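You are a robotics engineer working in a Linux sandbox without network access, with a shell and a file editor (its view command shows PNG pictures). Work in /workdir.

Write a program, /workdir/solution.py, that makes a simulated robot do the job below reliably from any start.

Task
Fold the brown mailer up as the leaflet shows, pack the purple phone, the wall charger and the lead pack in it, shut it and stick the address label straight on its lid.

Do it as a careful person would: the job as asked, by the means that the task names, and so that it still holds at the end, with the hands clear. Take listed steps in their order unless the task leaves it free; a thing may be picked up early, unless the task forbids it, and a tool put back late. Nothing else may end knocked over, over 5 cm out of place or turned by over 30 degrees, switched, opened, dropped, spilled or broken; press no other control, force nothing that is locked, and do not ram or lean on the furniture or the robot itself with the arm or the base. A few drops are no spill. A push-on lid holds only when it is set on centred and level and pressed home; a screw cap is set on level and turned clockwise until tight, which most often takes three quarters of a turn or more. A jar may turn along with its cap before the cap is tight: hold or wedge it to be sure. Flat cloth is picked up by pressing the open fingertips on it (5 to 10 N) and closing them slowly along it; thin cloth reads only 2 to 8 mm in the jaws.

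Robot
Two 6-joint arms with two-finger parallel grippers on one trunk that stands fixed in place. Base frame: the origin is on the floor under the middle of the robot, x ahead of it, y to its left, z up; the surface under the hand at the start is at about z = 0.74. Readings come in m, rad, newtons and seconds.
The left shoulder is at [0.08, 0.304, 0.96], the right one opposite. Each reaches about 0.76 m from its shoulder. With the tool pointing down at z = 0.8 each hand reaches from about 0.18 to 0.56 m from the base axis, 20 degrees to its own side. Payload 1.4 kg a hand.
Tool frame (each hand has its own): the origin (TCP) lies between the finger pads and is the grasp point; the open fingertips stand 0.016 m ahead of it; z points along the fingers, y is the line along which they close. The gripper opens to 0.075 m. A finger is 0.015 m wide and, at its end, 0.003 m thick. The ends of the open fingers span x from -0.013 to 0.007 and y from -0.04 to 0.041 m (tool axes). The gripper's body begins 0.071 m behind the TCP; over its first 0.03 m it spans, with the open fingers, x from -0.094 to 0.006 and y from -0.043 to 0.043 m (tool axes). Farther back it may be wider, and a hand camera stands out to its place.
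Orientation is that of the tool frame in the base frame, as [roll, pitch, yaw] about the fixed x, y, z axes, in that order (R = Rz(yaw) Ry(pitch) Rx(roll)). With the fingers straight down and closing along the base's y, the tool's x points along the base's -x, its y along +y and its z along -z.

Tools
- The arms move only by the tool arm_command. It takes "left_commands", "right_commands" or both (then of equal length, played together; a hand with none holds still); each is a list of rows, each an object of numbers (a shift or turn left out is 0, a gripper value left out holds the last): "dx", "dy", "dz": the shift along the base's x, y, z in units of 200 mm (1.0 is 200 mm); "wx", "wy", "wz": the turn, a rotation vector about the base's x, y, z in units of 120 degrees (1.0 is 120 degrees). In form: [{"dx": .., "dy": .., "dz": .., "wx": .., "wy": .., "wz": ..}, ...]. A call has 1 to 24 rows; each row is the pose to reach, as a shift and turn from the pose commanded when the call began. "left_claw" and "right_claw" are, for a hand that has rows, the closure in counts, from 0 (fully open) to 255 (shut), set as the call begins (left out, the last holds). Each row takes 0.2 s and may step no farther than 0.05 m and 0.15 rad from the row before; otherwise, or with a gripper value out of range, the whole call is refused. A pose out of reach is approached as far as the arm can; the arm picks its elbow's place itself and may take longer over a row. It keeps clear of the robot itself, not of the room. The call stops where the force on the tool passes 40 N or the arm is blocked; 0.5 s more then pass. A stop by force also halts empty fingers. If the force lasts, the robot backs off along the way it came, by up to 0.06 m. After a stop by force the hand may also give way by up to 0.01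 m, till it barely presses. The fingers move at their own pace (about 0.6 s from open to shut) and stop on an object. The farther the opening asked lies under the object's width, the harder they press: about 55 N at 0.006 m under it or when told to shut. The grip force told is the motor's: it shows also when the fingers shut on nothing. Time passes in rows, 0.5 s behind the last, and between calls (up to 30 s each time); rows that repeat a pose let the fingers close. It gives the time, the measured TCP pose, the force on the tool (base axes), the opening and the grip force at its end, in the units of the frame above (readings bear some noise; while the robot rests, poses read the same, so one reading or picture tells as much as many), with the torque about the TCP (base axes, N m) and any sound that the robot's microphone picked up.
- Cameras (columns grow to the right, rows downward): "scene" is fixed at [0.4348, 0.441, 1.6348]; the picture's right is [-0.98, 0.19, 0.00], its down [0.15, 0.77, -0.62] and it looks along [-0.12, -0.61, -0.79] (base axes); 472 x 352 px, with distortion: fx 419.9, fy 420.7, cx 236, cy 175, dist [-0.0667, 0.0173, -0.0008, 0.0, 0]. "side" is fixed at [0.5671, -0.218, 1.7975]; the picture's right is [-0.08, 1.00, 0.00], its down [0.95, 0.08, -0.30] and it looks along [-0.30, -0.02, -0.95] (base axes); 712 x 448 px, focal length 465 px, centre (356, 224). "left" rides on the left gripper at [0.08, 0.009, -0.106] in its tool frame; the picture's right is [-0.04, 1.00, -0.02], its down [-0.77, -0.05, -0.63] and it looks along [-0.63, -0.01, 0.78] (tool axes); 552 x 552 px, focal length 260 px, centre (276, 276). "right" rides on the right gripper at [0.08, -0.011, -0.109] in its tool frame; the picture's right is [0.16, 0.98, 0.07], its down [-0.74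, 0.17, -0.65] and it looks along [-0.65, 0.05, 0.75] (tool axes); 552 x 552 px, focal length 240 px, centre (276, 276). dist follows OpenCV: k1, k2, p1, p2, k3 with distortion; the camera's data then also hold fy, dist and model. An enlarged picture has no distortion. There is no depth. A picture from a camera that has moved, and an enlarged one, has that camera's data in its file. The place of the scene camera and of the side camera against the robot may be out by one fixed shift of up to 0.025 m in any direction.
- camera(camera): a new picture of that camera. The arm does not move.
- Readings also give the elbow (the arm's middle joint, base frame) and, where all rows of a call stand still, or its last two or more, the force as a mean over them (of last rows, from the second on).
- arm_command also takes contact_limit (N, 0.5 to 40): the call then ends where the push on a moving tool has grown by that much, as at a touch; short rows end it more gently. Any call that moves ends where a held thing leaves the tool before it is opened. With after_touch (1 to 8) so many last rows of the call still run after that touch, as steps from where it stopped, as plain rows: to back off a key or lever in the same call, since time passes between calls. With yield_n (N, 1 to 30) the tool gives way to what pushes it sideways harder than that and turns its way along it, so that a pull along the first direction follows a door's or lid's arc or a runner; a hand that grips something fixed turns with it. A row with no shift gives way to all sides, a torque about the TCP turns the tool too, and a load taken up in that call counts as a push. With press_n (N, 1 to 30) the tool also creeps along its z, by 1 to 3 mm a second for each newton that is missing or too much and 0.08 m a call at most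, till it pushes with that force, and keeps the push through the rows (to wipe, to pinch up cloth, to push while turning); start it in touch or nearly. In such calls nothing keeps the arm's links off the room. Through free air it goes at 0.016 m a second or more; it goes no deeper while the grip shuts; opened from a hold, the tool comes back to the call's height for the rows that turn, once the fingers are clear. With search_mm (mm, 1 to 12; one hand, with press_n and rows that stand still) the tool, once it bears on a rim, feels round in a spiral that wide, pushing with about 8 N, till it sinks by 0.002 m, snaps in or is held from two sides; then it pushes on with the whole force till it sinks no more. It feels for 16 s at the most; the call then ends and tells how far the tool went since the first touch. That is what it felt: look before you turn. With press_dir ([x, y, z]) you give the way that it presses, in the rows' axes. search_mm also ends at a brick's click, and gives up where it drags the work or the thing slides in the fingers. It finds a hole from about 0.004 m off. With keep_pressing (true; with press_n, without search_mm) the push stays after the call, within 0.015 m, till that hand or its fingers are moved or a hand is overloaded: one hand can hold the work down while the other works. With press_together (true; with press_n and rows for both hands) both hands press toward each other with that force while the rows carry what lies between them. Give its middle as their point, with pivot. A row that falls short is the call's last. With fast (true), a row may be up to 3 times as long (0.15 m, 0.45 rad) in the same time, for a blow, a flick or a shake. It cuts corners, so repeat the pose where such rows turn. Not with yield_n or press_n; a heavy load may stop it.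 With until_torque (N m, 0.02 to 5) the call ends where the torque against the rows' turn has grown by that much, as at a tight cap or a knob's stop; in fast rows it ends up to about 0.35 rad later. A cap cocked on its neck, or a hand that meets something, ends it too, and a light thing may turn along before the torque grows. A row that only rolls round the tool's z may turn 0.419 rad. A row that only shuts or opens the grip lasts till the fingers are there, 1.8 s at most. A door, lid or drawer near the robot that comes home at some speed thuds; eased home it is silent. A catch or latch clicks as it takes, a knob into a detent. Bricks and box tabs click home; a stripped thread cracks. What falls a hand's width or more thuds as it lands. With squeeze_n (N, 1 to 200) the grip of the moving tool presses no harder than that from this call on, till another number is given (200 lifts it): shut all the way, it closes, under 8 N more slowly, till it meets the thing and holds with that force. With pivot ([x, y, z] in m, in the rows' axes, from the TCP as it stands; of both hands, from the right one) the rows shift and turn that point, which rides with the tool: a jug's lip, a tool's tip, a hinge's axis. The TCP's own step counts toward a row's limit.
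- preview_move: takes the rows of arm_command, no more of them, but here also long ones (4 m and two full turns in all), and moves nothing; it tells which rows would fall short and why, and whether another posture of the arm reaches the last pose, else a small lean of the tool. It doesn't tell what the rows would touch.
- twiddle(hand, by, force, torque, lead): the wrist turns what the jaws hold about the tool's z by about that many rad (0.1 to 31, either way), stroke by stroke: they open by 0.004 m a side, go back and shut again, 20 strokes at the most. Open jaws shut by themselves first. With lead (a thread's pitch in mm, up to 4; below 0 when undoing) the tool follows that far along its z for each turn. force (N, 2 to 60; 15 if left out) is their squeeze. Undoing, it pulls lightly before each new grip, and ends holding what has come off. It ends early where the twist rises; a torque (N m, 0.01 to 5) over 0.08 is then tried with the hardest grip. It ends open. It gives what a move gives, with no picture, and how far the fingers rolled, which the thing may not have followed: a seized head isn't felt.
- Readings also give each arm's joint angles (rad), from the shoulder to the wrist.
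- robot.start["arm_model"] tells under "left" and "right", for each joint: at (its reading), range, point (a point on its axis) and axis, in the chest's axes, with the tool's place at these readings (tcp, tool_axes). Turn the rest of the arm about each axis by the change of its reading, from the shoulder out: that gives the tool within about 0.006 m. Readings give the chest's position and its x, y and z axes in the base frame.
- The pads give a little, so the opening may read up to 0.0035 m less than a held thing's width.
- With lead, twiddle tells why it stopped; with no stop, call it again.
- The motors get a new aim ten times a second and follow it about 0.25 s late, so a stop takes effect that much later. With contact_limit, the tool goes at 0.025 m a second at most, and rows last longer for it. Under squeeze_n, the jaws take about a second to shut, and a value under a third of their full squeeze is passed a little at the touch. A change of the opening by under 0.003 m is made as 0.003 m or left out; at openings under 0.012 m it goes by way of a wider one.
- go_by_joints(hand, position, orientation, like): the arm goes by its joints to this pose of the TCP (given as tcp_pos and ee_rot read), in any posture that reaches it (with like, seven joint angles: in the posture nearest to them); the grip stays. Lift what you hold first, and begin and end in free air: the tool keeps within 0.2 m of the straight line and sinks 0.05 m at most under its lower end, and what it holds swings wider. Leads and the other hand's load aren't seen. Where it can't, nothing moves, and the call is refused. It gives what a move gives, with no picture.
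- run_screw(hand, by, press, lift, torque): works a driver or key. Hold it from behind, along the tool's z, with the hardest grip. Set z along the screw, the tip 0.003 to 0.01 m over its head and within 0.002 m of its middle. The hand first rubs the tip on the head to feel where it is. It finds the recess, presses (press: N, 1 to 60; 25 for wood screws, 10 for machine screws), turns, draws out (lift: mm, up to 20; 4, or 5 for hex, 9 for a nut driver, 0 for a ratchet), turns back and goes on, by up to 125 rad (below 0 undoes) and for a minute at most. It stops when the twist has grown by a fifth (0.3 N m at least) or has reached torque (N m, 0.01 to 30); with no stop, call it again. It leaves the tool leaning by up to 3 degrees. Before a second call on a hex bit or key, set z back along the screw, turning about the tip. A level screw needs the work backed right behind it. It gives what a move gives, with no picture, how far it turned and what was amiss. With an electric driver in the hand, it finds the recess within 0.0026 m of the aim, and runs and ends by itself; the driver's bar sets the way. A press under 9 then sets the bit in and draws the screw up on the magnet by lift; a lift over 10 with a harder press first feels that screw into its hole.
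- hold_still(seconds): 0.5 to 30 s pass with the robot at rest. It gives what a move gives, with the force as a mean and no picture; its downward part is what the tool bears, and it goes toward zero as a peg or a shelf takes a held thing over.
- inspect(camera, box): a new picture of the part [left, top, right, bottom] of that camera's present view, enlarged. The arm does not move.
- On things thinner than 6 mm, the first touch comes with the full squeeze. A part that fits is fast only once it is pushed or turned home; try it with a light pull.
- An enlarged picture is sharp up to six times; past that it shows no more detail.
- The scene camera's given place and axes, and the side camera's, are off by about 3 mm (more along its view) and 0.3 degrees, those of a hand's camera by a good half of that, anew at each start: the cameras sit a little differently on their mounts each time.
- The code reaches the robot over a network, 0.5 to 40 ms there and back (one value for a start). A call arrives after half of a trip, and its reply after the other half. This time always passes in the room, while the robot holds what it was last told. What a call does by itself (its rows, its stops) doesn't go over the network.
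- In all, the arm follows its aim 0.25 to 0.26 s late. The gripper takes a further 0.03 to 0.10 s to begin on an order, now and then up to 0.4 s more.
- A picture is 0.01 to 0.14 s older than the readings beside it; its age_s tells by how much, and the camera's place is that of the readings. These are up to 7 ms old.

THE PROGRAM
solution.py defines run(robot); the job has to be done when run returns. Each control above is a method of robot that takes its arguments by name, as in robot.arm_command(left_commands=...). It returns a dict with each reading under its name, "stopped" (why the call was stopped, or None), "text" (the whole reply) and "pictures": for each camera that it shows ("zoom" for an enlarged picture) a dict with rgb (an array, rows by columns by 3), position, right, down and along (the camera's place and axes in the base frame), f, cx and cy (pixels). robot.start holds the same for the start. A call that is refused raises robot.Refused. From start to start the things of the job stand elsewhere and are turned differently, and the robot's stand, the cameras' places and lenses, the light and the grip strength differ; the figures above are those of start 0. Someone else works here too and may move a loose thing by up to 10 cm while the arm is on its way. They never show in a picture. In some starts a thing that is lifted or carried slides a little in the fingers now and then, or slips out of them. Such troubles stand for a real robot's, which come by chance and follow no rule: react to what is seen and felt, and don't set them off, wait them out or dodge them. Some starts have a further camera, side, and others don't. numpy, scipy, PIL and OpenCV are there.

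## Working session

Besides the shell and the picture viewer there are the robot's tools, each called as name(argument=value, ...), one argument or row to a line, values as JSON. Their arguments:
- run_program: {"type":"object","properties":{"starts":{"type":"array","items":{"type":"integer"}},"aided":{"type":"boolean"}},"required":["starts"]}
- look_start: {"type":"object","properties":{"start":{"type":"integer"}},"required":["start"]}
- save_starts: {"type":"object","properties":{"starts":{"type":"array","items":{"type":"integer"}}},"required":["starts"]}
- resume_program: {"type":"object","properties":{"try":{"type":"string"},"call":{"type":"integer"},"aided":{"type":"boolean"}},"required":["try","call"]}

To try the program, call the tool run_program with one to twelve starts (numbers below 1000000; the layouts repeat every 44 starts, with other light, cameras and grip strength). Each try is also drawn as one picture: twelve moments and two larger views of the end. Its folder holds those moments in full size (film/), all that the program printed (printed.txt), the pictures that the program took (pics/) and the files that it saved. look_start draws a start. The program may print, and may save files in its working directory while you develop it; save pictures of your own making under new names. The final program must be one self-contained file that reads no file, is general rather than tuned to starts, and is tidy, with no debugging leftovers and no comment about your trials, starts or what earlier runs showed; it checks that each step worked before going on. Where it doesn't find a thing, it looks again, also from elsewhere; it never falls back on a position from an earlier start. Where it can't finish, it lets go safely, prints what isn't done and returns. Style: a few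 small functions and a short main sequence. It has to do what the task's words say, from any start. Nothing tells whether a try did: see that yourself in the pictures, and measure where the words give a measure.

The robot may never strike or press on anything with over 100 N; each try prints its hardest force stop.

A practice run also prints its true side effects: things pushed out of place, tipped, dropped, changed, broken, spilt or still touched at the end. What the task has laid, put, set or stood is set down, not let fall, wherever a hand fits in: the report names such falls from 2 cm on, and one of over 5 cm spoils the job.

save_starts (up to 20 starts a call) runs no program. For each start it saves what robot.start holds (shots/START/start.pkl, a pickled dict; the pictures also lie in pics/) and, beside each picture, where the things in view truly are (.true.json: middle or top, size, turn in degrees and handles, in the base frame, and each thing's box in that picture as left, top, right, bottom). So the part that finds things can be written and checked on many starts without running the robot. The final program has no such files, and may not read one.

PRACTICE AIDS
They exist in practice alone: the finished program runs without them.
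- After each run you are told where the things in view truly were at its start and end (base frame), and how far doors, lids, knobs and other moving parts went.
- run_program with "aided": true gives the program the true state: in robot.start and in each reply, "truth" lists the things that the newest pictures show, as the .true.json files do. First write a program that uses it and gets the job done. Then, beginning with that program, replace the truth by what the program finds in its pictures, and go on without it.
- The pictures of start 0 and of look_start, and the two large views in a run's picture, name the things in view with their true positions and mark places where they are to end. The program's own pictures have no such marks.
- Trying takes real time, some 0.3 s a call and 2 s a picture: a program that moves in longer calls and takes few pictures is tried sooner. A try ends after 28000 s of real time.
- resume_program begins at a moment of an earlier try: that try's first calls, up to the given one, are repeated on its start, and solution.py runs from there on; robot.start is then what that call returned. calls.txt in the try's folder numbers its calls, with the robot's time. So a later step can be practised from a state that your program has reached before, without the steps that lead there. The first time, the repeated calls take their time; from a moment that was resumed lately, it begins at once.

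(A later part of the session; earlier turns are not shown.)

```bash
cd /workdir && cat do sum last build; ls dev | head -100
```

```text
#!/bin/bash
# usage: ./do "step;step args" [quiet]   builds and makes solution.py a runner of these steps
/workdir/build
cat > /workdir/solution.py <<F
import sys;sys.path.insert(0,'/workdir/dev')
import harness
def run(robot):
    harness.G.cheat=$([ -z "$2" ] && echo False || echo True)
    harness.G.peek="$3".split()
    harness.steps(robot,"""$1""")
F
#!/bin/bash
/workdir/last | sed -E 's/(raise_fron|raise_back|fold_left_|fold_right|place_for_|fold_wings|fold_tuck|shut_lid|stick_labe)#/\1~/g; s/raise_fron~/F/g; s/raise_back~/B/g; s/fold_left_~/L/g; s/fold_right~/R/g; s/place_for_~/p/g; s/fold_wings~/W/g; s/fold_tuck~/T/g; s/shut_lid~/S/g; s/stick_labe~/lab/g' | awk '{k=$0; gsub(/[0-9]+/,"",k); if(/^##/)delete c; if(c[k]++<2 || /^##|^END/)print}' | cut -c1-200
#!/bin/bash
# usage: ./last            summary of the newest run(s);  ./last START FROM TO [runno]  all lines of calls FROM..TO
n=$(ls -d /workdir/runs/* | tail -1 | sed 's/_start.*//'); [ -n "$4" ] && n=/workdir/runs/$4
if [ -z "$1" ]; then for d in ${n}_*; do echo "## ${d##*/}: $(grep '^==' $d/log.txt | awk '{printf "%s%s ",substr($3,1,10),$2}' | sed 's/calibrate_.*plan_spots/prep/')"; grep -vE '^(#|==|cal|resumed)|left the tool|stops so far|heard: click|^MOVED' $d/log.txt | sed -E "s, \(the readings are.*,,; s,out of reach. approached as far as the arm can: row [0-9]+ ,,; s,TROUBLE in,T,; s,Trouble: ,," | grep -vE "^  . (reach|stopped)" | cut -c1-150; grep CHEAT $d/log.txt|cut -c1-150; done
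else awk -v a=$2 -v b=$3 '/^#/{c=substr($1,2)+0} c>=a&&c<=b' ${n}_start$1*/log.txt | grep -v ' moved [pwl]' | sed -E 's,^(#[0-9]+) [a-z_]*/,\1 ,; s/ +/ /g; s/; the commanded pose.*//' | cut -c1-170; fi
#!/bin/bash
LC_ALL=C; cat /workdir/src/[0-9]*.py > /workdir/dev/sol.py
__pycache__
ang.py
clear.py
clr.py
core.py
dbg.py
dry.py
dry2.py
ed.py
evaltrack.py
fake.py
far.py
feet.pkl
flatfit.py
harness.py
itemeval.py
kin.py
lab.py
lab2.py
labbudget.py
labfit.py
labsee.py
labslip.py
lay2.py
layouts.py
mailer.py
main1.py
maps.py
mats.pkl
matview.py
mont.py
optsweep.py
ov.py
pics.py
precal.pkl
precal.py
reach.py
retrack.py
rolls.py
scene.py
see.py
seel.py
shape.py
shotsurvey.py
slips.py
sol.py
spotmargins.py
spots.py
st.py
steps.py
steps_063.py
util.py
white.py
x1.py
x2.py
xr.py
```

```bash
cd /workdir && cat src/1_geometry.py src/2_arms.py
```

```text
"""Folds the mailer, packs the three things, shuts the lid and sticks the label on.

Lengths are in mm, forces in N, joint angles in rad and all other angles in degrees.
"""
import re
from contextlib import suppress
from itertools import product

import cv2
import numpy as np
from scipy.optimize import least_squares
from scipy.spatial import cKDTree
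from scipy.spatial.transform import Rotation


class Trouble(Exception):
    """A step did not work."""


def require(condition, otherwise):
    if not condition:
        raise Trouble(otherwise)


# ---------------------------------------------------------------- geometry

X_AXIS, Y_AXIS, UP = np.eye(3)
LEVEL = X_AXIS + Y_AXIS
inv = np.linalg.inv
norm = np.linalg.norm
rad = np.radians


def sin(degrees):
    return np.sin(rad(degrees))


def cos(degrees):
    return np.cos(rad(degrees))


def unit(v):
    return np.asarray(v, float) / (norm(v, axis=-1, keepdims=True) + 1e-12)


def dot(a, b):
    return (a * b).sum(-1)


def rot(v):
    return cv2.Rodrigues(np.asarray(v, float))[0]


def rotvec(R):
    return Rotation.from_matrix(R).as_rotvec()


def frame(R, p=(0, 0, 0)):
    M = np.eye(4)
    M[:3, :3], M[:3, 3] = R, p
    return M


def shift(x=0.0, y=0.0, z=0.0):
    return frame(np.eye(3), (x, y, z))


def turn(axis, degrees, about=(0, 0, 0)):
    R = rot(unit(axis) * rad(degrees))
    return frame(R, np.asarray(about) - R @ about)


def nudge(v):
    """The pose made of a shift and a rotation vector."""
    return frame(rot(v[3:]), v[:3])


def offset(A, B):
    """Shift and rotation vector that lead from pose A to pose B."""
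    return np.r_[B[:3, 3] - A[:3, 3], rotvec(B[:3, :3] @ A[:3, :3].T)]


def apart(A, B, lever=150):
    """How far two poses differ, with their turn counted at the end of a lever."""
    return norm(offset(A, B) * np.repeat([1, lever], 3))


def between(A, B, t):
    step = offset(A, B) * t
    return frame(rot(step[3:]) @ A[:3, :3], A[:3, 3] + step[:3])


def apply(M, points):
    return np.asarray(points, float) @ M[:3, :3].T + M[:3, 3]


def yaw(M):
    return np.degrees(np.arctan2(M[1, 0], M[0, 0]))


def grid(*axes):
    return np.stack(np.meshgrid(*axes, indexing="ij"), -1)


def sample(image, pixels):
    """An image's values at (column, row) positions; zero outside it."""
    flat = np.float32(pixels).reshape(len(pixels), -1, 2)
    return cv2.remap(image, flat, None, cv2.INTER_LINEAR).reshape(pixels.shape[:-1] + image.shape[2:])


# ---------------------------------------------------------------- arms

JOINTS = [0, 1, 3, 4, 5, 6]
TIP = shift(z=16)
STIFFNESS = np.array([80, 80, 80, 10, 10, 10.0])
FRICTION = np.array([7, 4, 6, 9, 10, 10]) * 1e-3
FRICTION_PER_NM = np.array([0, 1.85, 2, 10, 8, 0]) * 1e-3
DROOP = np.array([0, -3, -3, 0, 0, 0]) * 1e-3
FLEX = np.array([0, 1, 1, 5, 1, 0]) * 1e-3
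BACKLASH = np.array([4, 1.2, 0.5, 0.9, 1.1, 1.2]) * 1e-3
LINK_MASS = np.array([1.4, 1.0, 0.45, 0.4, 0.7])
STRETCHED = np.array([0.005, 0.005, 0.55, 0.005, 0.005, 0.005])
PACE = np.array([1.6, 1.6, 1.2, 1, 1, 0.8])
BEAM = np.array([145, 440, 30])
NO_PUSH, NO_LOAD = np.zeros(3), np.zeros((0, 4))
# Ends of a call after which the move can go on: card that slips on a finger, or a pose that is all but reached.
HARMLESS = r"left the tool|short by 0\.0(0[0-6])? m and 0\.0([0-5]\d*)? rad"
# The hand as balls: x, y, z, radius.
FINGER = np.array([(x, r - 2, -h, r) for h, r, xs in ((3, 4, [0]), (20, 6, [0, -20]), (40, 8, [0, -20, -38]),
                                                      (66, 11, [-3, -28, -55, -82])) for x in xs])
PALM = np.array([(x, y, -89, 13) for x in (-84, -56, -28, -2) for y in (-35, 0, 35)]
                + [(-44, 0, z, 31) for z in (-120, -150, -182)]
                + [(10, 0, -122, 9), (45, 0, -122, 9), (84, 0, -126, 20)])


class Arm:
    """One arm. Poses are those of the point between the fingertips."""

    def __init__(self, start, name):
        model = start["arm_model"][name]
        chest = np.array(start["chest position"])
        self.name = name
        self.side = 1 if name == "right" else -1
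        self.zero = np.array(model["at"])[JOINTS]
        self.low, self.high = np.array(model["range"])[JOINTS].T
        self.points = (np.array(model["point"])[JOINTS] + chest) * 1e3
        self.axes = unit(np.array(model["axis"])[JOINTS])
        axes = Rotation.from_matrix(np.array(model["tool_axes"]).T).as_matrix()
        self.tool = frame(axes, (np.array(model["tcp"]) + chest) * 1e3) @ TIP
        self.offsets, self.mount = np.zeros(6), np.eye(4)
        self.read(start)
        self.sent, self.adrift = self.tcp, False
        self.aim = self.wanted = self.q
        self.way, self.push = np.zeros(6), NO_PUSH
        self.load, self.source = NO_LOAD, None

    def read(self, reply):
        R = Rotation.from_euler("xyz", reply[self.name + "_ee_rot"]).as_matrix()
        self.locate(frame(R, np.array(reply[self.name + "_tcp_pos"]) * 1e3))
        self.gap = reply[self.name + "_finger_gap"] * 1e3
        self.squeeze = reply[self.name + "_grasp_force"]

    def locate(self, tcp):
        self.tcp, self.q = tcp, self.inverse(tcp @ TIP)[0]

    def chain(self, q):
        """The tip's pose by the joint angles, with each joint's axis and a point on it."""
        R, p, axes, points = np.eye(3), np.zeros(3), [], []
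        for axis, point, angle in zip(self.axes, self.points, q - self.zero):
            axes.append(R @ axis)
            points.append(R @ point + p)
            R = R @ rot(axis * angle)
            p = points[-1] - R @ point
        return frame(R, p) @ self.tool, np.array(axes), np.array(points)

    def inverse(self, pose):
        """Joint angles for a tip pose, with the elbow up, and by how much it is out of reach."""
        wrist = apply(pose, (-44, 0, -182.3)) - (60, -300.1 * self.side, 960)
        heading = np.arctan2(wrist[1], wrist[0])
        axes = rot(-heading * UP) @ pose[:3, :3]
        pitch, swivel = np.arctan2(axes[0, 2], axes[2, 2]) % (2 * np.pi), -np.arcsin(np.clip(axes[1, 2], -1, 1))
        roll = (rot(pitch * Y_AXIS) @ rot(swivel * X_AXIS)).T @ axes[:, 0]
        out, up = norm(wrist[:2]) - 20 - 74 * np.sin(pitch), wrist[2] - 74 * np.cos(pitch)
        span = np.clip(np.hypot(out, up), 20, 510)
        elbow = np.arccos((span ** 2 - 264 ** 2 - 252.3 ** 2) / (2 * 264 * 252.3))
        shoulder = np.arctan2(out, up) - np.arctan2(252.3 * np.sin(elbow), 264 + 252.3 * np.cos(elbow))
        elbow += 0.2404
        q = (self.side * heading, shoulder, elbow, pitch - shoulder - elbow,
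             np.pi / 2 + self.side * swivel, self.side * np.arctan2(roll[1], roll[0]))
        return np.array(q), np.hypot(out, up) - 510

    def levers(self, q):
        """Torque on each joint for a force at the tip."""
        M, axes, points = self.chain(q)
        return np.cross(axes, M[:3, 3] - points) * 1e-3

    def weight(self, q):
        """Torque of the arm's own weight on each joint."""
        M, axes, p = self.chain(q)
        centres = np.array([*(p[1:4] + p[2:5]) / 2, p[5], apply(M, (-44, 0, -116))])
        borne = np.triu(np.tile(LINK_MASS, (6, 1)), -1)
        moments = borne @ centres - borne.sum(1)[:, None] * p
        return 9.81e-3 * (moments[:, 0] * axes[:, 1] - moments[:, 1] * axes[:, 0])

    def sag(self, q, way=0):
        """What load and play add to the motors' angles."""
        return FLEX * self.weight(q) - BACKLASH * way

    @property
    def links(self):
        return self.q + self.sag(self.q, np.clip((self.aim - self.q) / 0.008, -1, 1))

    def forward(self, links):
        return self.mount @ self.chain(links + self.offsets)[0]

    @property
    def pose(self):
        return self.forward(self.links)

    @property
    def goal(self):
        return self.forward(self.wanted + self.sag(self.wanted))

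    @property
    def force(self):
        """What the fingertips press with, by how far the joints fall short."""
        scale = 1 / (STIFFNESS * (FRICTION + FRICTION_PER_NM * np.abs(self.weight(self.q))))
        torque = STIFFNESS * (self.wanted - self.q)
        return self.push + np.linalg.lstsq(self.levers(self.q) * scale[:, None], torque * scale, rcond=None)[0]

    def solve(self, goal):
        """Motor angles for a true pose, and about how many mm of reach are to spare."""
        q, miss = self.inverse(inv(self.mount) @ goal)
        q = q - self.offsets - self.sag(q)
        return q, min(-miss, 200 * np.minimum(q - self.low, self.high - q).min())

    def posture(self, goal):
        """Motor angles for a true pose; at the end of its reach the hand gives up a little of its tilt."""
        def miss(angles):
            return offset(self.forward(angles + self.sag(angles)), goal) * np.repeat([1, 40], 3)

        q, spare = self.solve(goal)
        if spare < 0:
            bounds = self.low + STRETCHED, self.high - 0.005
            q = least_squares(miss, np.clip(q, *bounds), bounds=bounds, method="dogbox", max_nfev=12).x
            require(norm(miss(q)) < 9, f"the {self.name} hand is {-spare:.0f} mm short of its goal")
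        return q

    def balls(self, q, gap, as_read=False):
        """Centres and radii of balls that fill the hand and the arm: truly, or as the controller has them."""
        M, _, p = self.chain(q if as_read else q + self.offsets)
        finger = FINGER + (0, gap / 2, 0, 0)
        parts = np.vstack([finger, finger * (1, -1, 1, 1), PALM, self.load])
        centres = np.vstack([apply(M, parts[:, :3]), p[4], np.linspace(p[3], p[2], 6), np.linspace(p[2], p[1], 6)[1:4]])
        radii = np.r_[parts[:, 3], 42, 42, 32, 32, 36, 45, 50, 40, 36, 36]
        return centres if as_read else apply(self.mount, centres), radii

    def command(self, q, push):
        """The TCP pose to send so that the soft, sticky joints come to q and press with push."""
        levers = self.levers(q)
        torque = levers @ push
        self.way = np.clip(self.way + (q - self.wanted) / 0.002 + levers @ (push - self.push) / 0.2, -1, 1)
        band = FRICTION + FRICTION_PER_NM * np.abs(self.weight(q) - torque) + BACKLASH
        aim = q + 0.9 * band * self.way + DROOP + torque / STIFFNESS
        self.wanted, self.push = q, push
        self.aim = np.clip(aim, self.low + 0.005, self.high - 0.005)
        return self.chain(self.aim)[0] @ inv(TIP)


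def hand(point, camera, lean=0.0, toward=0.0):
    """Fingers down at a point, the camera's side at one azimuth, the wrist leaning toward another."""
    return shift(*point) @ turn((-sin(toward), cos(toward), 0), lean) @ turn(UP, camera) @ turn(X_AXIS, 180)


def down(newtons):
    return -newtons * UP


def off_body(points):
    """Distance from the beam that carries the arms, or from the post on it."""
    beam = norm(np.maximum(np.abs(points - (0, 0, 820)) - BEAM, 0), axis=1)
    return np.minimum(beam, norm(points[:, :2] + (60, 0), axis=1) - 70)


def curve(start, end, bows, step):
    """Joint angles along a smooth path that bows away from the straight one."""
    knots = np.linspace(start, end, 4) + np.vstack([np.zeros(6), bows, np.zeros(6)])
    count = 4 + int(norm(np.diff(knots, axis=0) * PACE, axis=1).sum() / step)
    t = (1 - np.cos(np.pi * np.arange(1, count + 1) / count)) / 2
    return np.array([(1 - t) ** 3, 3 * t * (1 - t) ** 2, 3 * t * t * (1 - t), t ** 3]).T @ knots


def way_out(arm, clearance):
    """Joint angles along the short straight way that best backs a hand off what it is close to."""
    ends = [arm.solve(shift(*35 * unit(np.array(way))) @ arm.goal)[0] for way in product((-1, 0, 1), repeat=3) if any(way)]
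    return max((np.linspace(arm.wanted, end, 4) for end in ends), key=lambda path: sum(map(clearance, path)))


class Rig:
    """Both arms, moved along joint paths."""

    def __init__(self, robot):
        self.robot = robot
        self.left, self.right = self.arms = [Arm(robot.start, name) for name in ("left", "right")]
        self.table = 740.0
        self.clicks = 0

    def arm(self, side):
        return self.arms[side > 0]

    def take(self, reply):
        self.clicks += reply["text"].count("click")
        for arm in self.arms:
            arm.read(reply)

    def restate(self, arm, tcp):
        """Sends the commanded pose outright: rows only count from the last one, which a stop changes."""
        arm.sent, angles = tcp, Rotation.from_matrix(tcp[:3, :3]).as_euler("xyz")
        with suppress(self.robot.Refused):
            self.take(self.robot.go_by_joints(hand=arm.name, position=list(tcp[:3, 3] / 1e3),
                                              orientation=list(angles), like=list(np.insert(arm.q, 2, 0))))

    def send(self, poses, options):
        """One call with these TCP poses; returns how many were done, and why not all."""
        for arm in poses:
            steps = [offset(arm.sent, pose) / np.repeat([200, rad(120)], 3) for pose in poses[arm]]
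            options[arm.name + "_commands"] = [dict(zip("dx dy dz wx wy wz".split(), s.tolist())) for s in steps]
        reply = self.robot.arm_command(fast=True, **options)
        self.take(reply)
        problem = reply["stopped"] or "".join(re.findall(".*out of reach.*", reply["text"]))
        done = int([*re.findall(r"row (\d+)", problem), len(steps)][0])
        for arm in self.arms:
            if "now the measured one" in reply["text"]:
                arm.sent, arm.adrift = arm.tcp, True
            elif arm in poses:
                arm.sent, arm.adrift = poses[arm][done - 1], arm.adrift or bool(problem)
                if problem and not re.search(HARMLESS, problem):
                    self.restate(arm, arm.tcp)
        return done - bool(reply["stopped"]), problem

    def play(self, paths, settle=1, gap=None, **options):
        """Runs, for each arm, a list of (joint angles, push); the fingers go to the gap as it begins.

        Card that snaps over jolts a hand that presses on it, so the move goes on after two such stops by force.
        """
        count = max(map(len, paths.values())) + settle
        for arm in paths:
            if gap is not None:
                options[arm.name + "_claw"] = int(round(255 * (1 - min(gap, 75) / 75)))
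            if not arm.push.any():
                arm.way = np.clip(arm.way + (arm.wanted - arm.q) / 0.002, -1, 1)
        first, breaks = 0, 0
        while first < count:
            rows = range(first, min(first + 24, count))
            poses = {arm: [arm.command(*path[min(i, len(path) - 1)]) for i in rows] for arm, path in paths.items()}
            done, problem = self.send(poses, options)
            first, breaks = first + done, breaks + bool(problem)
            jolted = breaks < 3 and any(f"({arm.name} hand): the force" in problem and arm.push.any() for arm in self.arms)
            if jolted or "left the tool" in problem:
                paths = {arm: paths.get(arm, [(arm.wanted, arm.push)]) for arm in self.arms}
            if breaks > 3 or problem and not (jolted or re.search(HARMLESS, problem)):
                for arm in self.arms:
                    if arm.adrift:
                        arm.wanted, arm.aim, arm.push = arm.q, arm.q, NO_PUSH
                raise Trouble(problem)

    def move(self, routes, speed=80.0, settle=1, **options):
        """Straight lines through poses, or (pose, push) pairs; the arms keep in step."""
        paths = {arm: [] for arm in routes}
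        last = {arm: (arm.goal, arm.push) for arm in routes}
        for i in range(max(map(len, routes.values()))):
            stops = {arm: route[min(i, len(route) - 1)] for arm, route in routes.items()}
            stops = {arm: stop if isinstance(stop, tuple) else (stop, NO_PUSH) for arm, stop in stops.items()}
            count = 1
            for arm, (pose, push) in stops.items():
                way = offset(last[arm][0], pose)
                joints = np.abs(arm.solve(pose)[0] - arm.solve(last[arm][0])[0]).max()
                count = max(count, max(norm(way[:3]), 80 * joints) / (0.2 * speed), norm(way[3:]) / 0.15,
                            norm(push - last[arm][1]) / 3)
            for (arm, (pose, push)), t in product(stops.items(), np.linspace(0, 1, int(np.ceil(count)) + 1)[1:]):
                paths[arm].append((arm.posture(between(last[arm][0], pose, t)), last[arm][1] * (1 - t) + push * t))
            last = stops
        self.play(paths, settle, **options)

    def grip(self, gap, *arms, settle=2, **options):
        self.play({arm: [(arm.wanted, arm.push)] for arm in arms}, settle, gap, **options)

    def grip_card(self, *arms):
        self.grip(0, *arms)
        require(min(arm.gap for arm in arms) > 0.45, "the fingers missed the card")

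    def room(self, arm, gap, obstacles):
        """A function that tells by how much a posture stays clear of everything."""
        things = cKDTree(obstacles)
        other = self.arm(-arm.side)
        others, widths = other.balls(other.q, other.gap)

        def clearance(q):
            if (q < arm.low - 0.04).any() or (q > arm.high + 0.04).any():
                return -100
            centres, radii = arm.balls(q, gap)
            arms = (norm(centres[:, None] - others, axis=2) - widths).min(1) - 15
            free = [things.query(centres)[0], centres[:, 2] - self.table, off_body(centres) - 20, arms]
            shoulder = norm(centres[:-9] - arm.points[1], axis=1) - radii[:-9] - 85
            return min((np.min(free, 0) - radii).min(), shoulder.min())
        return clearance

    def swing(self, arm, goal, obstacles, gap=None):
        """Through free air, by the joints and round whatever is in the way."""
        if arm.adrift:
            self.restate(arm, arm.sent)
            arm.adrift = False
        clearance = self.room(arm, max(arm.gap, gap or 0), obstacles)
        lead = way_out(arm, clearance) if clearance(arm.wanted) < 18 else [arm.wanted]
        start, end = lead[-1], arm.posture(goal)
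        ends = np.array([clearance(start), clearance(end)]) - 2
        random, least = np.random.default_rng(0), np.inf
        for spread in np.linspace(0, 1, 150):
            bows = spread * (random.normal(0, 0.8, (2, 6)) / PACE + (0, -0.5, -0.3, 0, 0, 0))
            path = curve(start, end, bows, 0.07)
            needed = np.minimum((ends + 40 * norm((path[:, None] - (start, end)) * PACE, axis=2)).min(1), 30)
            lack = max(need - clearance(q) for q, need in zip(path, needed))
            if lack < least:
                least, best = lack, bows
            if least <= 10 * spread:
                break
        require(least <= 25, f"the {arm.name} arm finds no free way")
        cramped = len(lead) > 1 and gap is not None and abs(gap - arm.gap) > 2
        self.play({arm: [(q, NO_PUSH) for q in (*lead[1:], *curve(start, end, best, 0.17))]}, 2, None if cramped else gap)
        require(apart(arm.pose, arm.goal) < 30, f"the {arm.name} arm is held up")
        if cramped:
            self.grip(gap, arm, settle=1)
```

```bash
cd /workdir && cat src/7_poses.py src/8_planning.py src/93_main.py
```

```text
# ---------------------------------------------------------------- the hands' poses, in the mailer's axes

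def mirror(pose, side):
    return np.diag([side, 1, 1, 1]) @ pose @ np.diag([1, side, 1, 1])


def pinch(x, y, toward, camera=-90):
    """A hand that lies in the flat blank's plane, with the card between its fingers."""
    return hand((x, y, MID), toward + camera, 90, toward)


def back(distance):
    return shift(z=-distance)


def above(pose):
    """Where a slanting hand starts from to pinch an upright wall."""
    return shift(z=30) @ pose @ back(40)


def turned_like(other, pose):
    return frame(other[:3, :3], pose[:3, 3])


def edge_grip(height, tilt=0):
    """One fingertip on the front crease, the other on the table before the front wall's edge."""
    return turn(-X_AXIS, tilt, (0, -50, 0)) @ hand((50, -85.5, height + 3), 0, 40, 0)


def edge_push(angle, gap, short=0):
    """Open fingers, with the outer one's pad against the edge of the slanting front wall."""
    return hand((50, gap / 2 - short - 56 - 62 * cos(angle), max(62 * sin(angle) - 22, 6)), 0, 40, 0)


def front_twist(angle, height=45):
    return fold("front", angle) @ pinch(50, -56 - height, -50, 90)


def front_hold(side, angle=87):
    return mirror(fold("front", angle) @ pinch(55, -101, -41, 90), side)


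def tipped(angle):
    """Tips the blank over its right rear edge."""
    return turn((-83, 163, 0), angle, (219, 40, 0))


def ear_hold(side, wall, ear=0, slant=30):
    return mirror(fold("back_ear", wall, ear) @ pinch(122, 98, slant) @ back(-9), side)


def ear_sweep(side, end):
    """Shut fingers that push an ear round nearly onto its wall, passing under the lid's wing, and leave upward."""
    if end > 0:
        stops = [(0, 36, 43, -25, 18), (30, 11, 43, -38, 16), (60, 6, 40, -50, 16), (85, 5, 36, -60, 19),
                 (110, 4, 32, -70, 22), (130, 3, 32, -78, 22), (152, 2, 33, -85, 21)]
    else:
        stops = [(angle, off, 20, 0, 28) for angle, off in ((0, 20), (30, 8), (60, 6), (85, 5), (110, 4), (130, 4), (148, 3))]

    def beside(angle, off, lean, toward, height, radius=42):
        x, y = radius * cos(angle) + off * sin(angle), off * cos(angle) - radius * sin(angle)
        return mirror(hand((88.4 + x, end * (58 + y), height), -158, lean, toward), side)
    there = [beside(*stops[0][:4], 45, 80)] + [beside(*stop) for stop in stops]
    return there, [beside(*stop[:4], 28) for stop in stops[-2:1:-1]] + [beside(*stops[2][:4], 85, 50)]


def roller(side, point, lean, gap=0, slant=37):
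    """A hand that closes across the side wall, with its inner finger at a point."""
    return mirror(shift(*point) @ turn(Y_AXIS, lean) @ hand((0, 0, 0), -90, slant, -90) @ shift(y=-gap / 2), side)


def flap_entry(side):
    """Shut fingers that come down beside the side flap and slip under its raised edge."""
    return [roller(side, (x, -5, z), 47) for x, z in ((245, 70), (238, 20), (199, 11))]


def under_flap(side, outer, top, off, lean, gap=0):
    return roller(side, apply(fold("inner", outer, top, top), (197, -5, -off)), lean, gap)


def wall_press(side, y, height):
    """Shut fingers whose ends lie across the rolled wall's top."""
    return mirror(hand((88, y, height), 0, 8, -90), side)


def lid_push(angle):
    return hand(apply(fold("lid", 86, angle), (55, 215, 6)), -140, 35, -60)


def wing_hold(side, lid, wing):
    return mirror(fold("wing", 88, lid, wing) @ pinch(118, 184, 22), side)


def wing_fork(side, lid, x, out, swivel, gap):
    """Open fingers from the side: one on the wing, this far out from the lid, the other behind it."""
    return mirror(fold("lid", 88, lid) @ shift(x, 192, out) @ turn(Y_AXIS, swivel) @ pinch(0, 0, 22) @ shift(y=-gap / 2), side)


def tuck_hold(lid, tuck):
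    return fold("tuck", 89, lid, tuck) @ pinch(35, 262, 50)


def tuck_hook(lid, off):
    """Shut fingers under the tuck flap of a lid that leans forward."""
    return hand(apply(fold("tuck", 89, lid, 55), (45, 262, off)), -140, 42 + lid / 5, -50)


def tuck_fork(lid, tuck, along=30):
    """Fingers 42 mm apart that cradle the corner between lid and tuck flap, one of them this far along the flap."""
    depth = along * sin(tuck)
    swivel = np.degrees(np.arccos((depth + 1) / 42))
    corner = fold("lid", 89, lid) @ shift(0, 229 + along * cos(tuck), depth)
    return corner @ turn(X_AXIS, -swivel) @ pinch(0, 0, 22 + lid / 6) @ shift(y=-21)


def backstop(y, x=-5, height=45):
    return hand((x, y, height), 180, 50, 172)


def dab(side, x, y, height):
    return hand((x, y, height), -120, 15, -25) if side > 0 else hand((x, y, height), 200, 35, 165)


def grasp(lean):
    """In a thing's own axes: the hand that takes it across its width."""
    return hand((0, 0, -3.5), 0, lean, 0)


def in_box(side, height):
    return shift(0, 6, height) @ turn(UP, 90 - 90 * side)


def label_hold(swing, camera, elevation, y=0, z=0):
    """In the label's axes: the hand that pinches its near end, moved ahead and up."""
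    return shift(y=-30) @ turn(UP, swing) @ hand((0, y, z), camera, 90 - elevation, -90)


# ---------------------------------------------------------------- where to work

AMPLE = 15


def shape(**angles):
    return Mailer(np.eye(4), np.array([angles.get(panel, 0.0) for panel, _ in PARTS])).points()[::4]


def stages():
    """For each stage of the work, the mailer's shape and the hardest poses: side, pose, gap and force downward."""
    def holding(side):
        return [(side, front_hold(side), 0, 12), (side, above(front_hold(side)), 40, 0)]

    def ears(side):
        return [(side, ear_sweep(side, end)[0][i], 0, 0) for end in (1, -1) for i in (0, 1, 3, -1)] + holding(-side)

    def rolling(side):
        return [(side, under_flap(side, 90, 52, 0, 0, 66), 66, 2), (side, roller(side, (89, 2, 25), -8, 0, 41), 30, 5),
                (side, wall_press(side, -10, 64), 0, 11)]

    def flap(side):
        poses = [(side, pose, 0, 0) for pose in flap_entry(side)]
        return poses + [(side, under_flap(side, 68, 6, 2, 28, 66), 66, 0)] + rolling(side) + holding(-side)[:1]

    def packing(side):
        poses = in_box(side, 10) @ grasp(0), in_box(side, 90) @ grasp(0), wing_hold(side, -20, 22)
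        return [(side, pose, 50, 0) for pose in poses] + holding(side)

    def wing(side):
        return [(side, pose, 50, 0) for pose in (
            wing_hold(side, -20, 22) @ back(50), wing_hold(side, -20, 89), wing_fork(side, -17, 145, 22, -76, 56),
            wing_fork(side, -14, 80, 36, -70, 56), wing_fork(side, -12, 52, 18, -5, 17))] + holding(side)

    flat, fronted, walled = shape(), shape(front=90), shape(front=90, back=88, lid=-38)
    erect = shape(front=90, back=90, lid=-30, front_ear=90, back_ear=90, outer=90, top=90, inner=90)
    half = np.vstack([walled[walled[:, 0] > 0], erect])
    leaving = 1, front_hold(1) @ back(50), 30, 0
    return {
        "front lift": (flat, [(1, edge_grip(-1, -4), 75, 16), (1, edge_grip(-1, 43), 60, 16),
                              (-1, dab(-1, -55, 0, 3), 0, 9)]),
        "front crease": (fronted, [(1, front_twist(145), 7, 9), (1, front_twist(92), 0, 7)]),
        "back lift": (fronted, [*((-1, tipped(13) @ ear_hold(-1, 0, 20, -8) @ back(far), 60, 0) for far in (0, 60)),
                                (-1, ear_hold(-1, 90), 0, 4), leaving]),
        "back crease": (walled, [*((-1, ear_hold(-1, 86, -12) @ back(far), 30, 0) for far in (0, 45)), *holding(1),
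                                 (-1, ear_hold(-1, 153, -30), 0, 8), (-1, ear_hold(-1, 110, -5), 0, 8), leaving]),
        "left ears": (walled, ears(-1)),
        "left flap": (walled, flap(-1)),
        "left roll": (walled, [*rolling(-1), (1, above(ear_hold(1, 72, 0, 34)), 50, 0), leaving, holding(-1)[1],
                               (1, ear_hold(1, 72, 0, 34) @ back(20), 50, 0), (1, ear_hold(1, 95, 0, 34), 0, 5)]),
        "right ears": (half, ears(1) + [(1, lid_push(-38), 0, 0)]),
        "right flap": (half, flap(1)),
        "packing": (erect, packing(1) + packing(-1)),
        "lid": (erect, [*wing(1), *wing(-1), (1, tuck_hold(-20, 28), 50, 0), (1, tuck_hold(-30, 105), 0, 3),
                        (1, tuck_hold(25, 50), 0, 3), (1, tuck_fork(10, 64) @ back(35), 42, 0),
                        (1, tuck_fork(69, 114), 42, 0), (-1, backstop(80), 0, 0), (-1, dab(-1, 30, 25, 63), 0, 5),
                        (1, LABEL_PLACE @ label_hold(0, 0, 30, -30, 16), 12, 0)])}


def margins(bench, spot, points, poses, way):
    """What each of the hands' poses has to spare with the mailer at a spot, and the mailer itself on its way there."""
    yield from (bench.ease(bench.arm(side), spot @ pose, *rest) for side, pose, *rest in poses)
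    yield bench.inside_mat(apply(spot, [(x, points[:, 1].min(), 0) for x in (0, 60)])).min()
    for pose in way:
        gap = bench.fixtures.query(apply(pose, points), distance_upper_bound=30)[0].min()
        yield min(gap - 8, 4 * gap - 50)


def choose_spot(bench, last, stage):
    """The mailer's pose, near the middle and the last spot if there is one, at which the hands' poses are easiest."""
    middle = shift(385, 0, bench.table) @ turn(UP, -90)
    near = middle if last is None else between(last, middle, 0.5)
    spots = grid(range(280, 450, 10), range(-120, 130 if last is None else 290, 20), range(-130, -45, 5)).reshape(-1, 3)
    costs = norm((spots - (*near[:2, 3], yaw(near))) * (1, 1, 3), axis=1) / 20
    best = (-np.inf, None)
    for cost, (x, y, angle) in zip(np.sort(costs), spots[costs.argsort()]):
        spot, least = shift(x, y, bench.table) @ turn(UP, angle), AMPLE
        if AMPLE - cost <= best[0]:
            break
        way = [spot] if last is None else (between(last, spot, t) for t in (1, 0.5, 0.75, 0.25))
        if all((least := min(least, margin)) - cost > best[0] for margin in margins(bench, spot, *stage, way)):
            best = least - cost, spot
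    return best[1]


def plan_spots(bench):
    """The arms' reach is short, so the mailer is moved a little from stage to stage."""
    spot = None
    for name, stage in stages().items():
        spot = bench.spots[name] = choose_spot(bench, spot, stage)


def work_area(bench):
    """Low points that the mailer and the hands pass through before it is packed, or that its open lid will screen."""
    points = [block(bench.spots["packing"] @ shift(y=100), 350, 440, 0)]
    for name, (outline, poses) in list(stages().items())[:-1]:
        points.append(apply(bench.spots[name], outline))
        for side, pose, gap, _ in poses:
            centres, radii = bench.arm(side).balls(bench.arm(side).solve(bench.spots[name] @ pose)[0], gap)
            points.append(centres - np.outer(radii, UP))
    return np.array([point for point in np.vstack(points) if point[2] < bench.table + 30])


# ---------------------------------------------------------------- the job

JOB = {"finding the things": (calibrate_on_blank, map_room, find_items, plan_spots),
       "folding the mailer": (raise_front_wall, raise_back_wall, fold_left_side, fold_right_side),
       "packing it": (pack,),
       "shutting it": (reopen_lid, fold_wings, fold_tuck, tuck_in, press_lid),
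       "sticking the label on": (stick_label,)}


def put_back(bench, arm):
    """Returns what a hand carries to where it was taken from."""
    if arm.source is not None:
        source, arm.source = arm.source, None
        bench.go(arm, HOVER @ source)
        bench.move({arm: [source]}, speed=40)
    arm.load = NO_LOAD


def let_go(bench):
    """Gets both hands empty and clear, as far as that can be done; one that holds the mailer goes last."""
    arms = sorted(bench.arms, key=lambda arm: 0.45 < arm.gap < 3)
    for arm, action in product(arms, (put_back, Bench.release, Bench.stand_by)):
        try:
            action(bench, arm)
        except (Trouble, bench.robot.Refused) as trouble:
            print(f"While letting go: {trouble}")


def take_stock(bench):
    """Sees anew how things stand; a side wall that was let go has sprung half open."""
    if not bench.spots:
        return
    if bench.box.angle("front") < 45:
        bench.box.pose = locate_blank(bench)
    bench.measure()
    for side in (1, -1):
        if side not in bench.box.latched and bench.box.angle("back_ear", side) > 45:
            bench.measure(side, outer=(90, 50, 50, 0), top=(90, 50, 30, 0), inner=(90, 55, 10, 0))
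    find_items(bench)


def achieve(bench, steps):
    """Runs steps, which skip what is done already, and begins them again after a trouble."""
    for bench.attempt in range(6):
        try:
            for step in (take_stock,) * (bench.attempt > 0) + steps:
                step(bench)
            return True
        except (Trouble, bench.robot.Refused) as trouble:
            print(f"Trouble: {trouble}")
            let_go(bench)
    return False


def run(robot):
    bench, undone = Bench(robot), list(JOB)
    while undone and achieve(bench, JOB[undone[0]]):
        undone.pop(0)
    print("Not done: " + ", ".join(undone) if undone else "Done.")
```

```bash
cd /workdir && cat src/90_things.py
```

```text
# ---------------------------------------------------------------- moving the things to pack

HOVER = shift(z=35)
UPRIGHT, ANY_LEAN = (0, 10, 20), (0, -10, 10, -20, 20, 30, 38)


def azimuth(v):
    return np.degrees(np.arctan2(v[1], v[0]))


def room_at(bench, arm, pose, things):
    return min(bench.ease(arm, rise @ pose, 75, 0, things, 32) for rise in (HOVER, np.eye(4)))


def grasps(bench, name, leans, skews=(0,)):
    """The roomier ways to take a thing: the arm, its lean, and the thing's pose as the fingers are set for it."""
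    things = cKDTree(bench.standing())
    ways = [(arm, lean, bench.items[name] @ turn(UP, angle + skew))
            for lean, arm, skew, angle in product(leans, bench.arms, skews, (0, 180))]
    rooms = [min(room_at(bench, arm, pose @ grasp(lean), things), AMPLE) for arm, lean, pose in ways]
    return [way for way, room in zip(ways, rooms) if room > max(2, max(rooms) - 5)]


def has_stayed(bench, name, arm):
    """Looks at a thing from where a hand hovers over it; if it is gone from there, seeks it anew."""
    before, hover, gap = bench.items[name], arm.goal, arm.gap
    views = bench.cameras.views(block(before, 340, 340, 0))
    if not spot_item(bench, views, name, cells_about(before, 340, 340, 2), before):
        find_items(bench)
        bench.stand_by(bench.arm(-arm.side), **ASIDE)
        bench.go(arm, hover, gap)
    bench.items[name] = min((bench.items[name] @ turn(UP, a) for a in (0, 180)), key=lambda pose: apart(before, pose))
    return apart(before, bench.items[name], 40) < 8


def carry(bench, name, arm, lean, pose, place, rise=HOVER):
    """Takes a thing and sets it down at a place; returns whether it got there."""
    (colour, length, width, _), angle = ITEMS[name], inv(bench.items[name]) @ pose
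    bench.stand_by(bench.arm(-arm.side), **ASIDE)
    bench.go(arm, HOVER @ pose @ grasp(lean), 75)
    if not has_stayed(bench, name, arm):
        return False
    source = bench.items.pop(name) @ angle @ grasp(lean)
    bench.move({arm: [source]})
    for _ in range(4):
        if arm.squeeze < 4:
            bench.grip(0, arm, settle=7, squeeze_n=9 if name == "lead pack" else 18)
    arm.load, arm.source = np.insert(block(inv(grasp(lean)), length - 16, width - 16, 0, step=32), 3, 9, 1), source
    bench.move({arm: [HOVER @ source]}, settle=0)
    if arm.gap > width - 10:
        bench.go(arm, rise @ place @ grasp(lean))
    if arm.gap > width - 10:
        bench.move({arm: [shift(z=6) @ place @ grasp(lean), (place @ grasp(lean), down(2))]})
    arrived, arm.load, arm.source = arm.gap > width - 10, NO_LOAD, None
    bench.grip(arm.gap + 14, arm, squeeze_n=200)
    bench.move({arm: [rise @ arm.goal]}, settle=2)
    bench.items[name], face = place, block(place, length, width, 0, step=4)
    if arrived and from_above([bench.cameras.look(arm.name)], colour, face).mean() > 0.2:
        return True
    find_items(bench)
    return False


def rake(bench, name):
    """Draws a thing that lies too far or too near to be taken, with the fingertips hooked over its edge."""
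    def stroke(arm, veer, beyond):
        pose = bench.items[name]
        way = rot(rad(veer) * UP) @ (X_AXIS if near else unit((arm.points[0] - pose[:3, 3]) * LEVEL))
        edge = 0.5 / np.max(np.abs(way @ pose[:3, :2]) / ITEMS[name][1:3])
        point = pose[:3, 3] - (edge + beyond) * way + (10 - beyond / 2) * UP
        hook = hand(point, -90 * arm.side, 33) if near else fingertip(arm, point)
        return hook, shift(*((55 if near else 100) + beyond) * way) @ hook

    def merit(way):
        return min(6, *(bench.ease(way[0], pose, 0, 3, others) for pose in stroke(*way))) - abs(way[1]) / 10 + way[2]

    near = bench.items[name][0, 3] < 290
    others = cKDTree(np.vstack([bench.standing(), *bench.item_points(but=name)]))
    arm, *way = max(product(bench.arms, (0, 20, -20, 40, -40), (16, 12, 8)), key=merit)
    bench.stand_by(bench.arm(-arm.side), **ASIDE)
    bench.stand_by(arm)
    bench.grip(0, arm)
    bench.go(arm, HOVER @ stroke(arm, *way)[0])
    if has_stayed(bench, name, arm):
        start, end = stroke(arm, *way)
        bench.move({arm: [shift(z=6) @ start, (start, down(2.5)), (end, down(2.5)), end, HOVER @ end]}, speed=40)
        bench.items[name] = shift(*offset(start, end)[:3]) @ bench.items[name]
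        has_stayed(bench, name, arm)


def footprints(name, places):
    """Points that fill a thing's outline at each of some places, seen from above."""
    outline = block(np.eye(4), *ITEMS[name][1:3], 0, step=16)
    return np.array([apply(place, outline) for place in places]).reshape(-1, *outline.shape) * LEVEL


def free_places(bench, name, needed):
    """Places on the mat for a thing: first those in easy reach that are clear all round, yet waste little room."""
    spots = cells_about(bench.mat @ shift(z=8), *MAT, 14).reshape(-1, 3)
    taken = cKDTree(LEVEL * np.vstack([needed, bench.fixtures.data, *bench.item_points(but=name)]))
    turns = [turn(UP, yaw(bench.mat) + angle) for angle in range(0, 360, 30)]
    places = np.array([shift(*spot) @ turns for spot in spots[taken.query(spots * LEVEL)[0] > 25]]).reshape(-1, 4, 4)
    points = footprints(name, places)
    room = np.minimum(taken.query(points, distance_upper_bound=60)[0], np.minimum(bench.inside_mat(points) + 18, 60))
    reach = distance(places[:, :2, 3], [arm.points[0, :2] for arm in bench.arms])
    strain = np.maximum(np.abs(reach - 330), 70) + np.maximum(260 - places[:, 0, 3], 0)
    costs = strain / 10 + room.mean(1) / 6 - np.minimum(room.min(1), 28)
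    return [places[i] for i in costs.argsort() if room[i].min() > 13]


def vacant(bench, name, places):
    others = [points * LEVEL for points in bench.item_points(but=name)]
    return [place for place, points in zip(places, footprints(name, places))
            if all(distance(points, other).min() > 20 for other in others)]


def middle_places(bench, name):
    """Places at which a thing can pass from one hand to the other."""
    return vacant(bench, name, [shift(x, y, bench.table + 9) @ turn(UP, angle)
                                for y, x, angle in product((0, 60, -60), (370, 300, 440), (90, -90))])


def seats(bench, name):
    """Places on the flat blank, where a thing rides along when that is slid."""
    spots = (0, 0), (0, 80), (0, -80), (-135, 0), (135, 0), (0, 160), (0, 240)
    return vacant(bench, name, [bench.box.pose @ shift(*spot, 9) @ turn(UP, angle)
                                for spot, angle in product(spots, (0, 180))])


def rides(bench, name):
    return distance(footprints(name, [bench.items[name]]), apply(bench.box.pose, BLANK) * LEVEL).max() < 12


def in_the_way(bench, name, needed):
    return distance(footprints(name, [bench.items[name]]), needed * LEVEL).min() < 8


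def nearest_first(bench):
    return sorted(bench.items, key=lambda name: bench.items[name][0, 3])


def relocate(bench, name, places, leans=()):
    """Gets a thing a step nearer to the first of the places that a hand reaches, with one of the leans if given."""
    def reaches(arm, place, lean):
        return room_at(bench, arm, place @ grasp(lean), things) > 11

    things = cKDTree(bench.standing())
    ways = grasps(bench, name, ANY_LEAN) or grasps(bench, name, ANY_LEAN, (14, -14))
    if not ways:
        return rake(bench, name)
    move = next(((arm, lean, pose, place) for place in places + middle_places(bench, name) for arm, lean, pose in ways
                 if reaches(arm, place, lean) and any(reaches(arm, place, later) for later in leans or [lean])), None)
    require(move, f"there is no room to put the {name} aside")
    carry(bench, name, *move)


def park(bench, name, needed, leans=()):
    """Gets a thing clear of the points that the work needs, and to where it can be taken with one of the leans."""
    for _ in range(7):
        if not in_the_way(bench, name, needed) and (not leans or grasps(bench, name, leans)):
            return
        relocate(bench, name, free_places(bench, name, needed), leans)
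    raise Trouble(f"the {name} could not be put aside")


def pack(bench):
    """Stacks the things in the middle of the mailer."""
    def is_inside(name):
        return (np.abs(apply(inv(bench.box.pose), bench.items[name][:3, 3])[:2]) < (75, 45)).all()

    for name in [name for name in ITEMS if name not in bench.packed]:
        for _ in range(5):
            if not is_inside(name):
                place_at(bench, "packing")
                park(bench, name, block(bench.box.pose @ shift(y=30), 300, 290, 0), UPRIGHT)
                bench.measure()
                height = 2 + sum(ITEMS[other][3] for other in bench.packed)
                arm, lean, pose = grasps(bench, name, UPRIGHT)[0]
                carry(bench, name, arm, lean, pose, bench.box.pose @ in_box(arm.side, height + 8), shift(z=90 - height))
        require(is_inside(name), f"the {name} is not packed")
        bench.packed.append(name)
        del bench.items[name]


# ---------------------------------------------------------------- sliding the flat blank

HANDLES = np.vstack([grid(np.linspace(-190, 190, 7), (-30, 30), [0]).reshape(-1, 3),
                     grid((-60, 60), (-90, 90, 150, 200, 250), [0]).reshape(-1, 3)])


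def fingertip(arm, point):
    """Shut fingers on a point, leaning toward the shoulder as far as the reach needs."""
    way = arm.points[0] - point
    return hand(point, azimuth(way) + 90 * arm.side, np.interp(norm(way[:2]), (380, 630, 690, 740), (0, 50, 50, 60)), azimuth(way))


def slide_route(bench, goal):
    """Poses of the blank on its way to a goal; it is turned where there is room for that."""
    def through(*stops):
        return [between(a, b, t) @ inv(BLANK_MIDDLE) for a, b in zip(stops, stops[1:])
                for t in np.linspace(0, 1, int(apart(a, b) / 35) + 2)[1:]]

    def merit(route):
        points = np.vstack([apply(pose, BLANK[::6]) for pose in route])
        off_stand = norm(points[:, :2], axis=1).min() - 110
        return min(bench.fixtures.query(points, distance_upper_bound=20)[0].min(), off_stand, 20) - len(route) / 2

    start, end = bench.box.pose @ BLANK_MIDDLE, goal @ BLANK_MIDDLE
    places = grid(range(290, 460, 30), range(-180, 181, 40), [bench.table]).reshape(-1, 3)
    detours = [through(start, frame(start[:3, :3], place), frame(end[:3, :3], place), end)
               for place in places[bench.inside_mat(places) > 110]]
    return [bench.box.pose] + max([through(start, end)] + detours, key=merit)


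def slide_along(bench, route):
    """Presses both hands on the blank and takes it as far along a route as they can."""
    def count(arm, track):
        fine = (bench.inside_mat(point) > 10 and bench.ease(arm, fingertip(arm, point), 0, 7, things) > 5
                for point in track)
        return next((i for i, good in enumerate(fine) if not good), len(track))

    things = cKDTree(np.vstack([bench.fixtures.data, *bench.item_points()]))
    riders = {name: inv(route[0]) @ pose for name, pose in bench.items.items() if rides(bench, name)}
    tracks = np.stack([apply(pose, HANDLES) for pose in route], 1)
    gaps = tracks[:, None, :, 1] - tracks[:, :, 1]
    counts = np.minimum.outer(*([count(arm, track) for track in tracks] for arm in bench.arms))
    counts = np.minimum(counts, np.cumprod(gaps > 200, 2).sum(2))
    balance = norm((HANDLES[:, None] + HANDLES) / 2 - (0, 50, 0), axis=2) + np.abs(gaps[..., 0] - 270)
    pair = np.unravel_index((counts - balance / 1000).argmax(), counts.shape)
    require(counts[pair] > 1, "the hands cannot slide the blank")
    poses = {arm: [fingertip(arm, point) for point in tracks[i, :counts[pair]]] for arm, i in zip(bench.arms, pair)}
    bench.stand_by(bench.right, **ASIDE)
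    for arm in bench.arms:
        bench.go(arm, HOVER @ poses[arm][0], 1)
    bench.measure()
    if apart(bench.box.pose, route[0]) < 15:
        bench.move({arm: [shift(z=6) @ poses[arm][0], (poses[arm][0], down(7))] for arm in poses}, 50)
        bench.move({arm: [(b, down(7) + 2 * unit(offset(a, b)[:3])) for a, b in zip(stops, stops[1:])]
                    for arm, stops in poses.items()}, 50)
        bench.move({arm: [(shift(*offset(arm.pose, arm.goal)[:2]) @ arm.goal, down(7))] for arm in poses}, 40)
        bench.move({arm: [arm.pose, HOVER @ arm.pose] for arm in poses})
        bench.box.pose = route[counts[pair] - 1]
        bench.measure()
        bench.items.update({name: bench.box.pose @ pose for name, pose in riders.items()})


def clear_route(bench, route, later):
    """Puts what lies in the blank's way aside for good, or else on the blank."""
    swept = np.vstack([apply(pose, BLANK[::3]) for pose in route])
    for name, _ in product(nearest_first(bench), range(5)):
        if in_the_way(bench, name, swept) and not rides(bench, name):
            relocate(bench, name, free_places(bench, name, np.vstack([swept, later])) + seats(bench, name))


def bring_blank(bench):
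    """Slides the blank to where its front wall is lifted, and clears the room that the folding needs."""
    goal, later = bench.spots["front lift"], work_area(bench)
    for attempt in range(10):
        here, there = (min(margins(bench, pose, *stages()["front lift"], [])) for pose in (bench.box.pose, goal))
        if apart(bench.box.pose, goal) < 45 and here > min(there - 2, 8) - 2 * attempt:
            bench.spots["front lift"] = bench.box.pose
            for name in nearest_first(bench):
                park(bench, name, np.vstack([later, bench.box.points()]))
            return
        route = slide_route(bench, goal)
        clear_route(bench, route, later)
        slide_along(bench, route)
    raise Trouble("the blank could not be brought in front of the arms")
```

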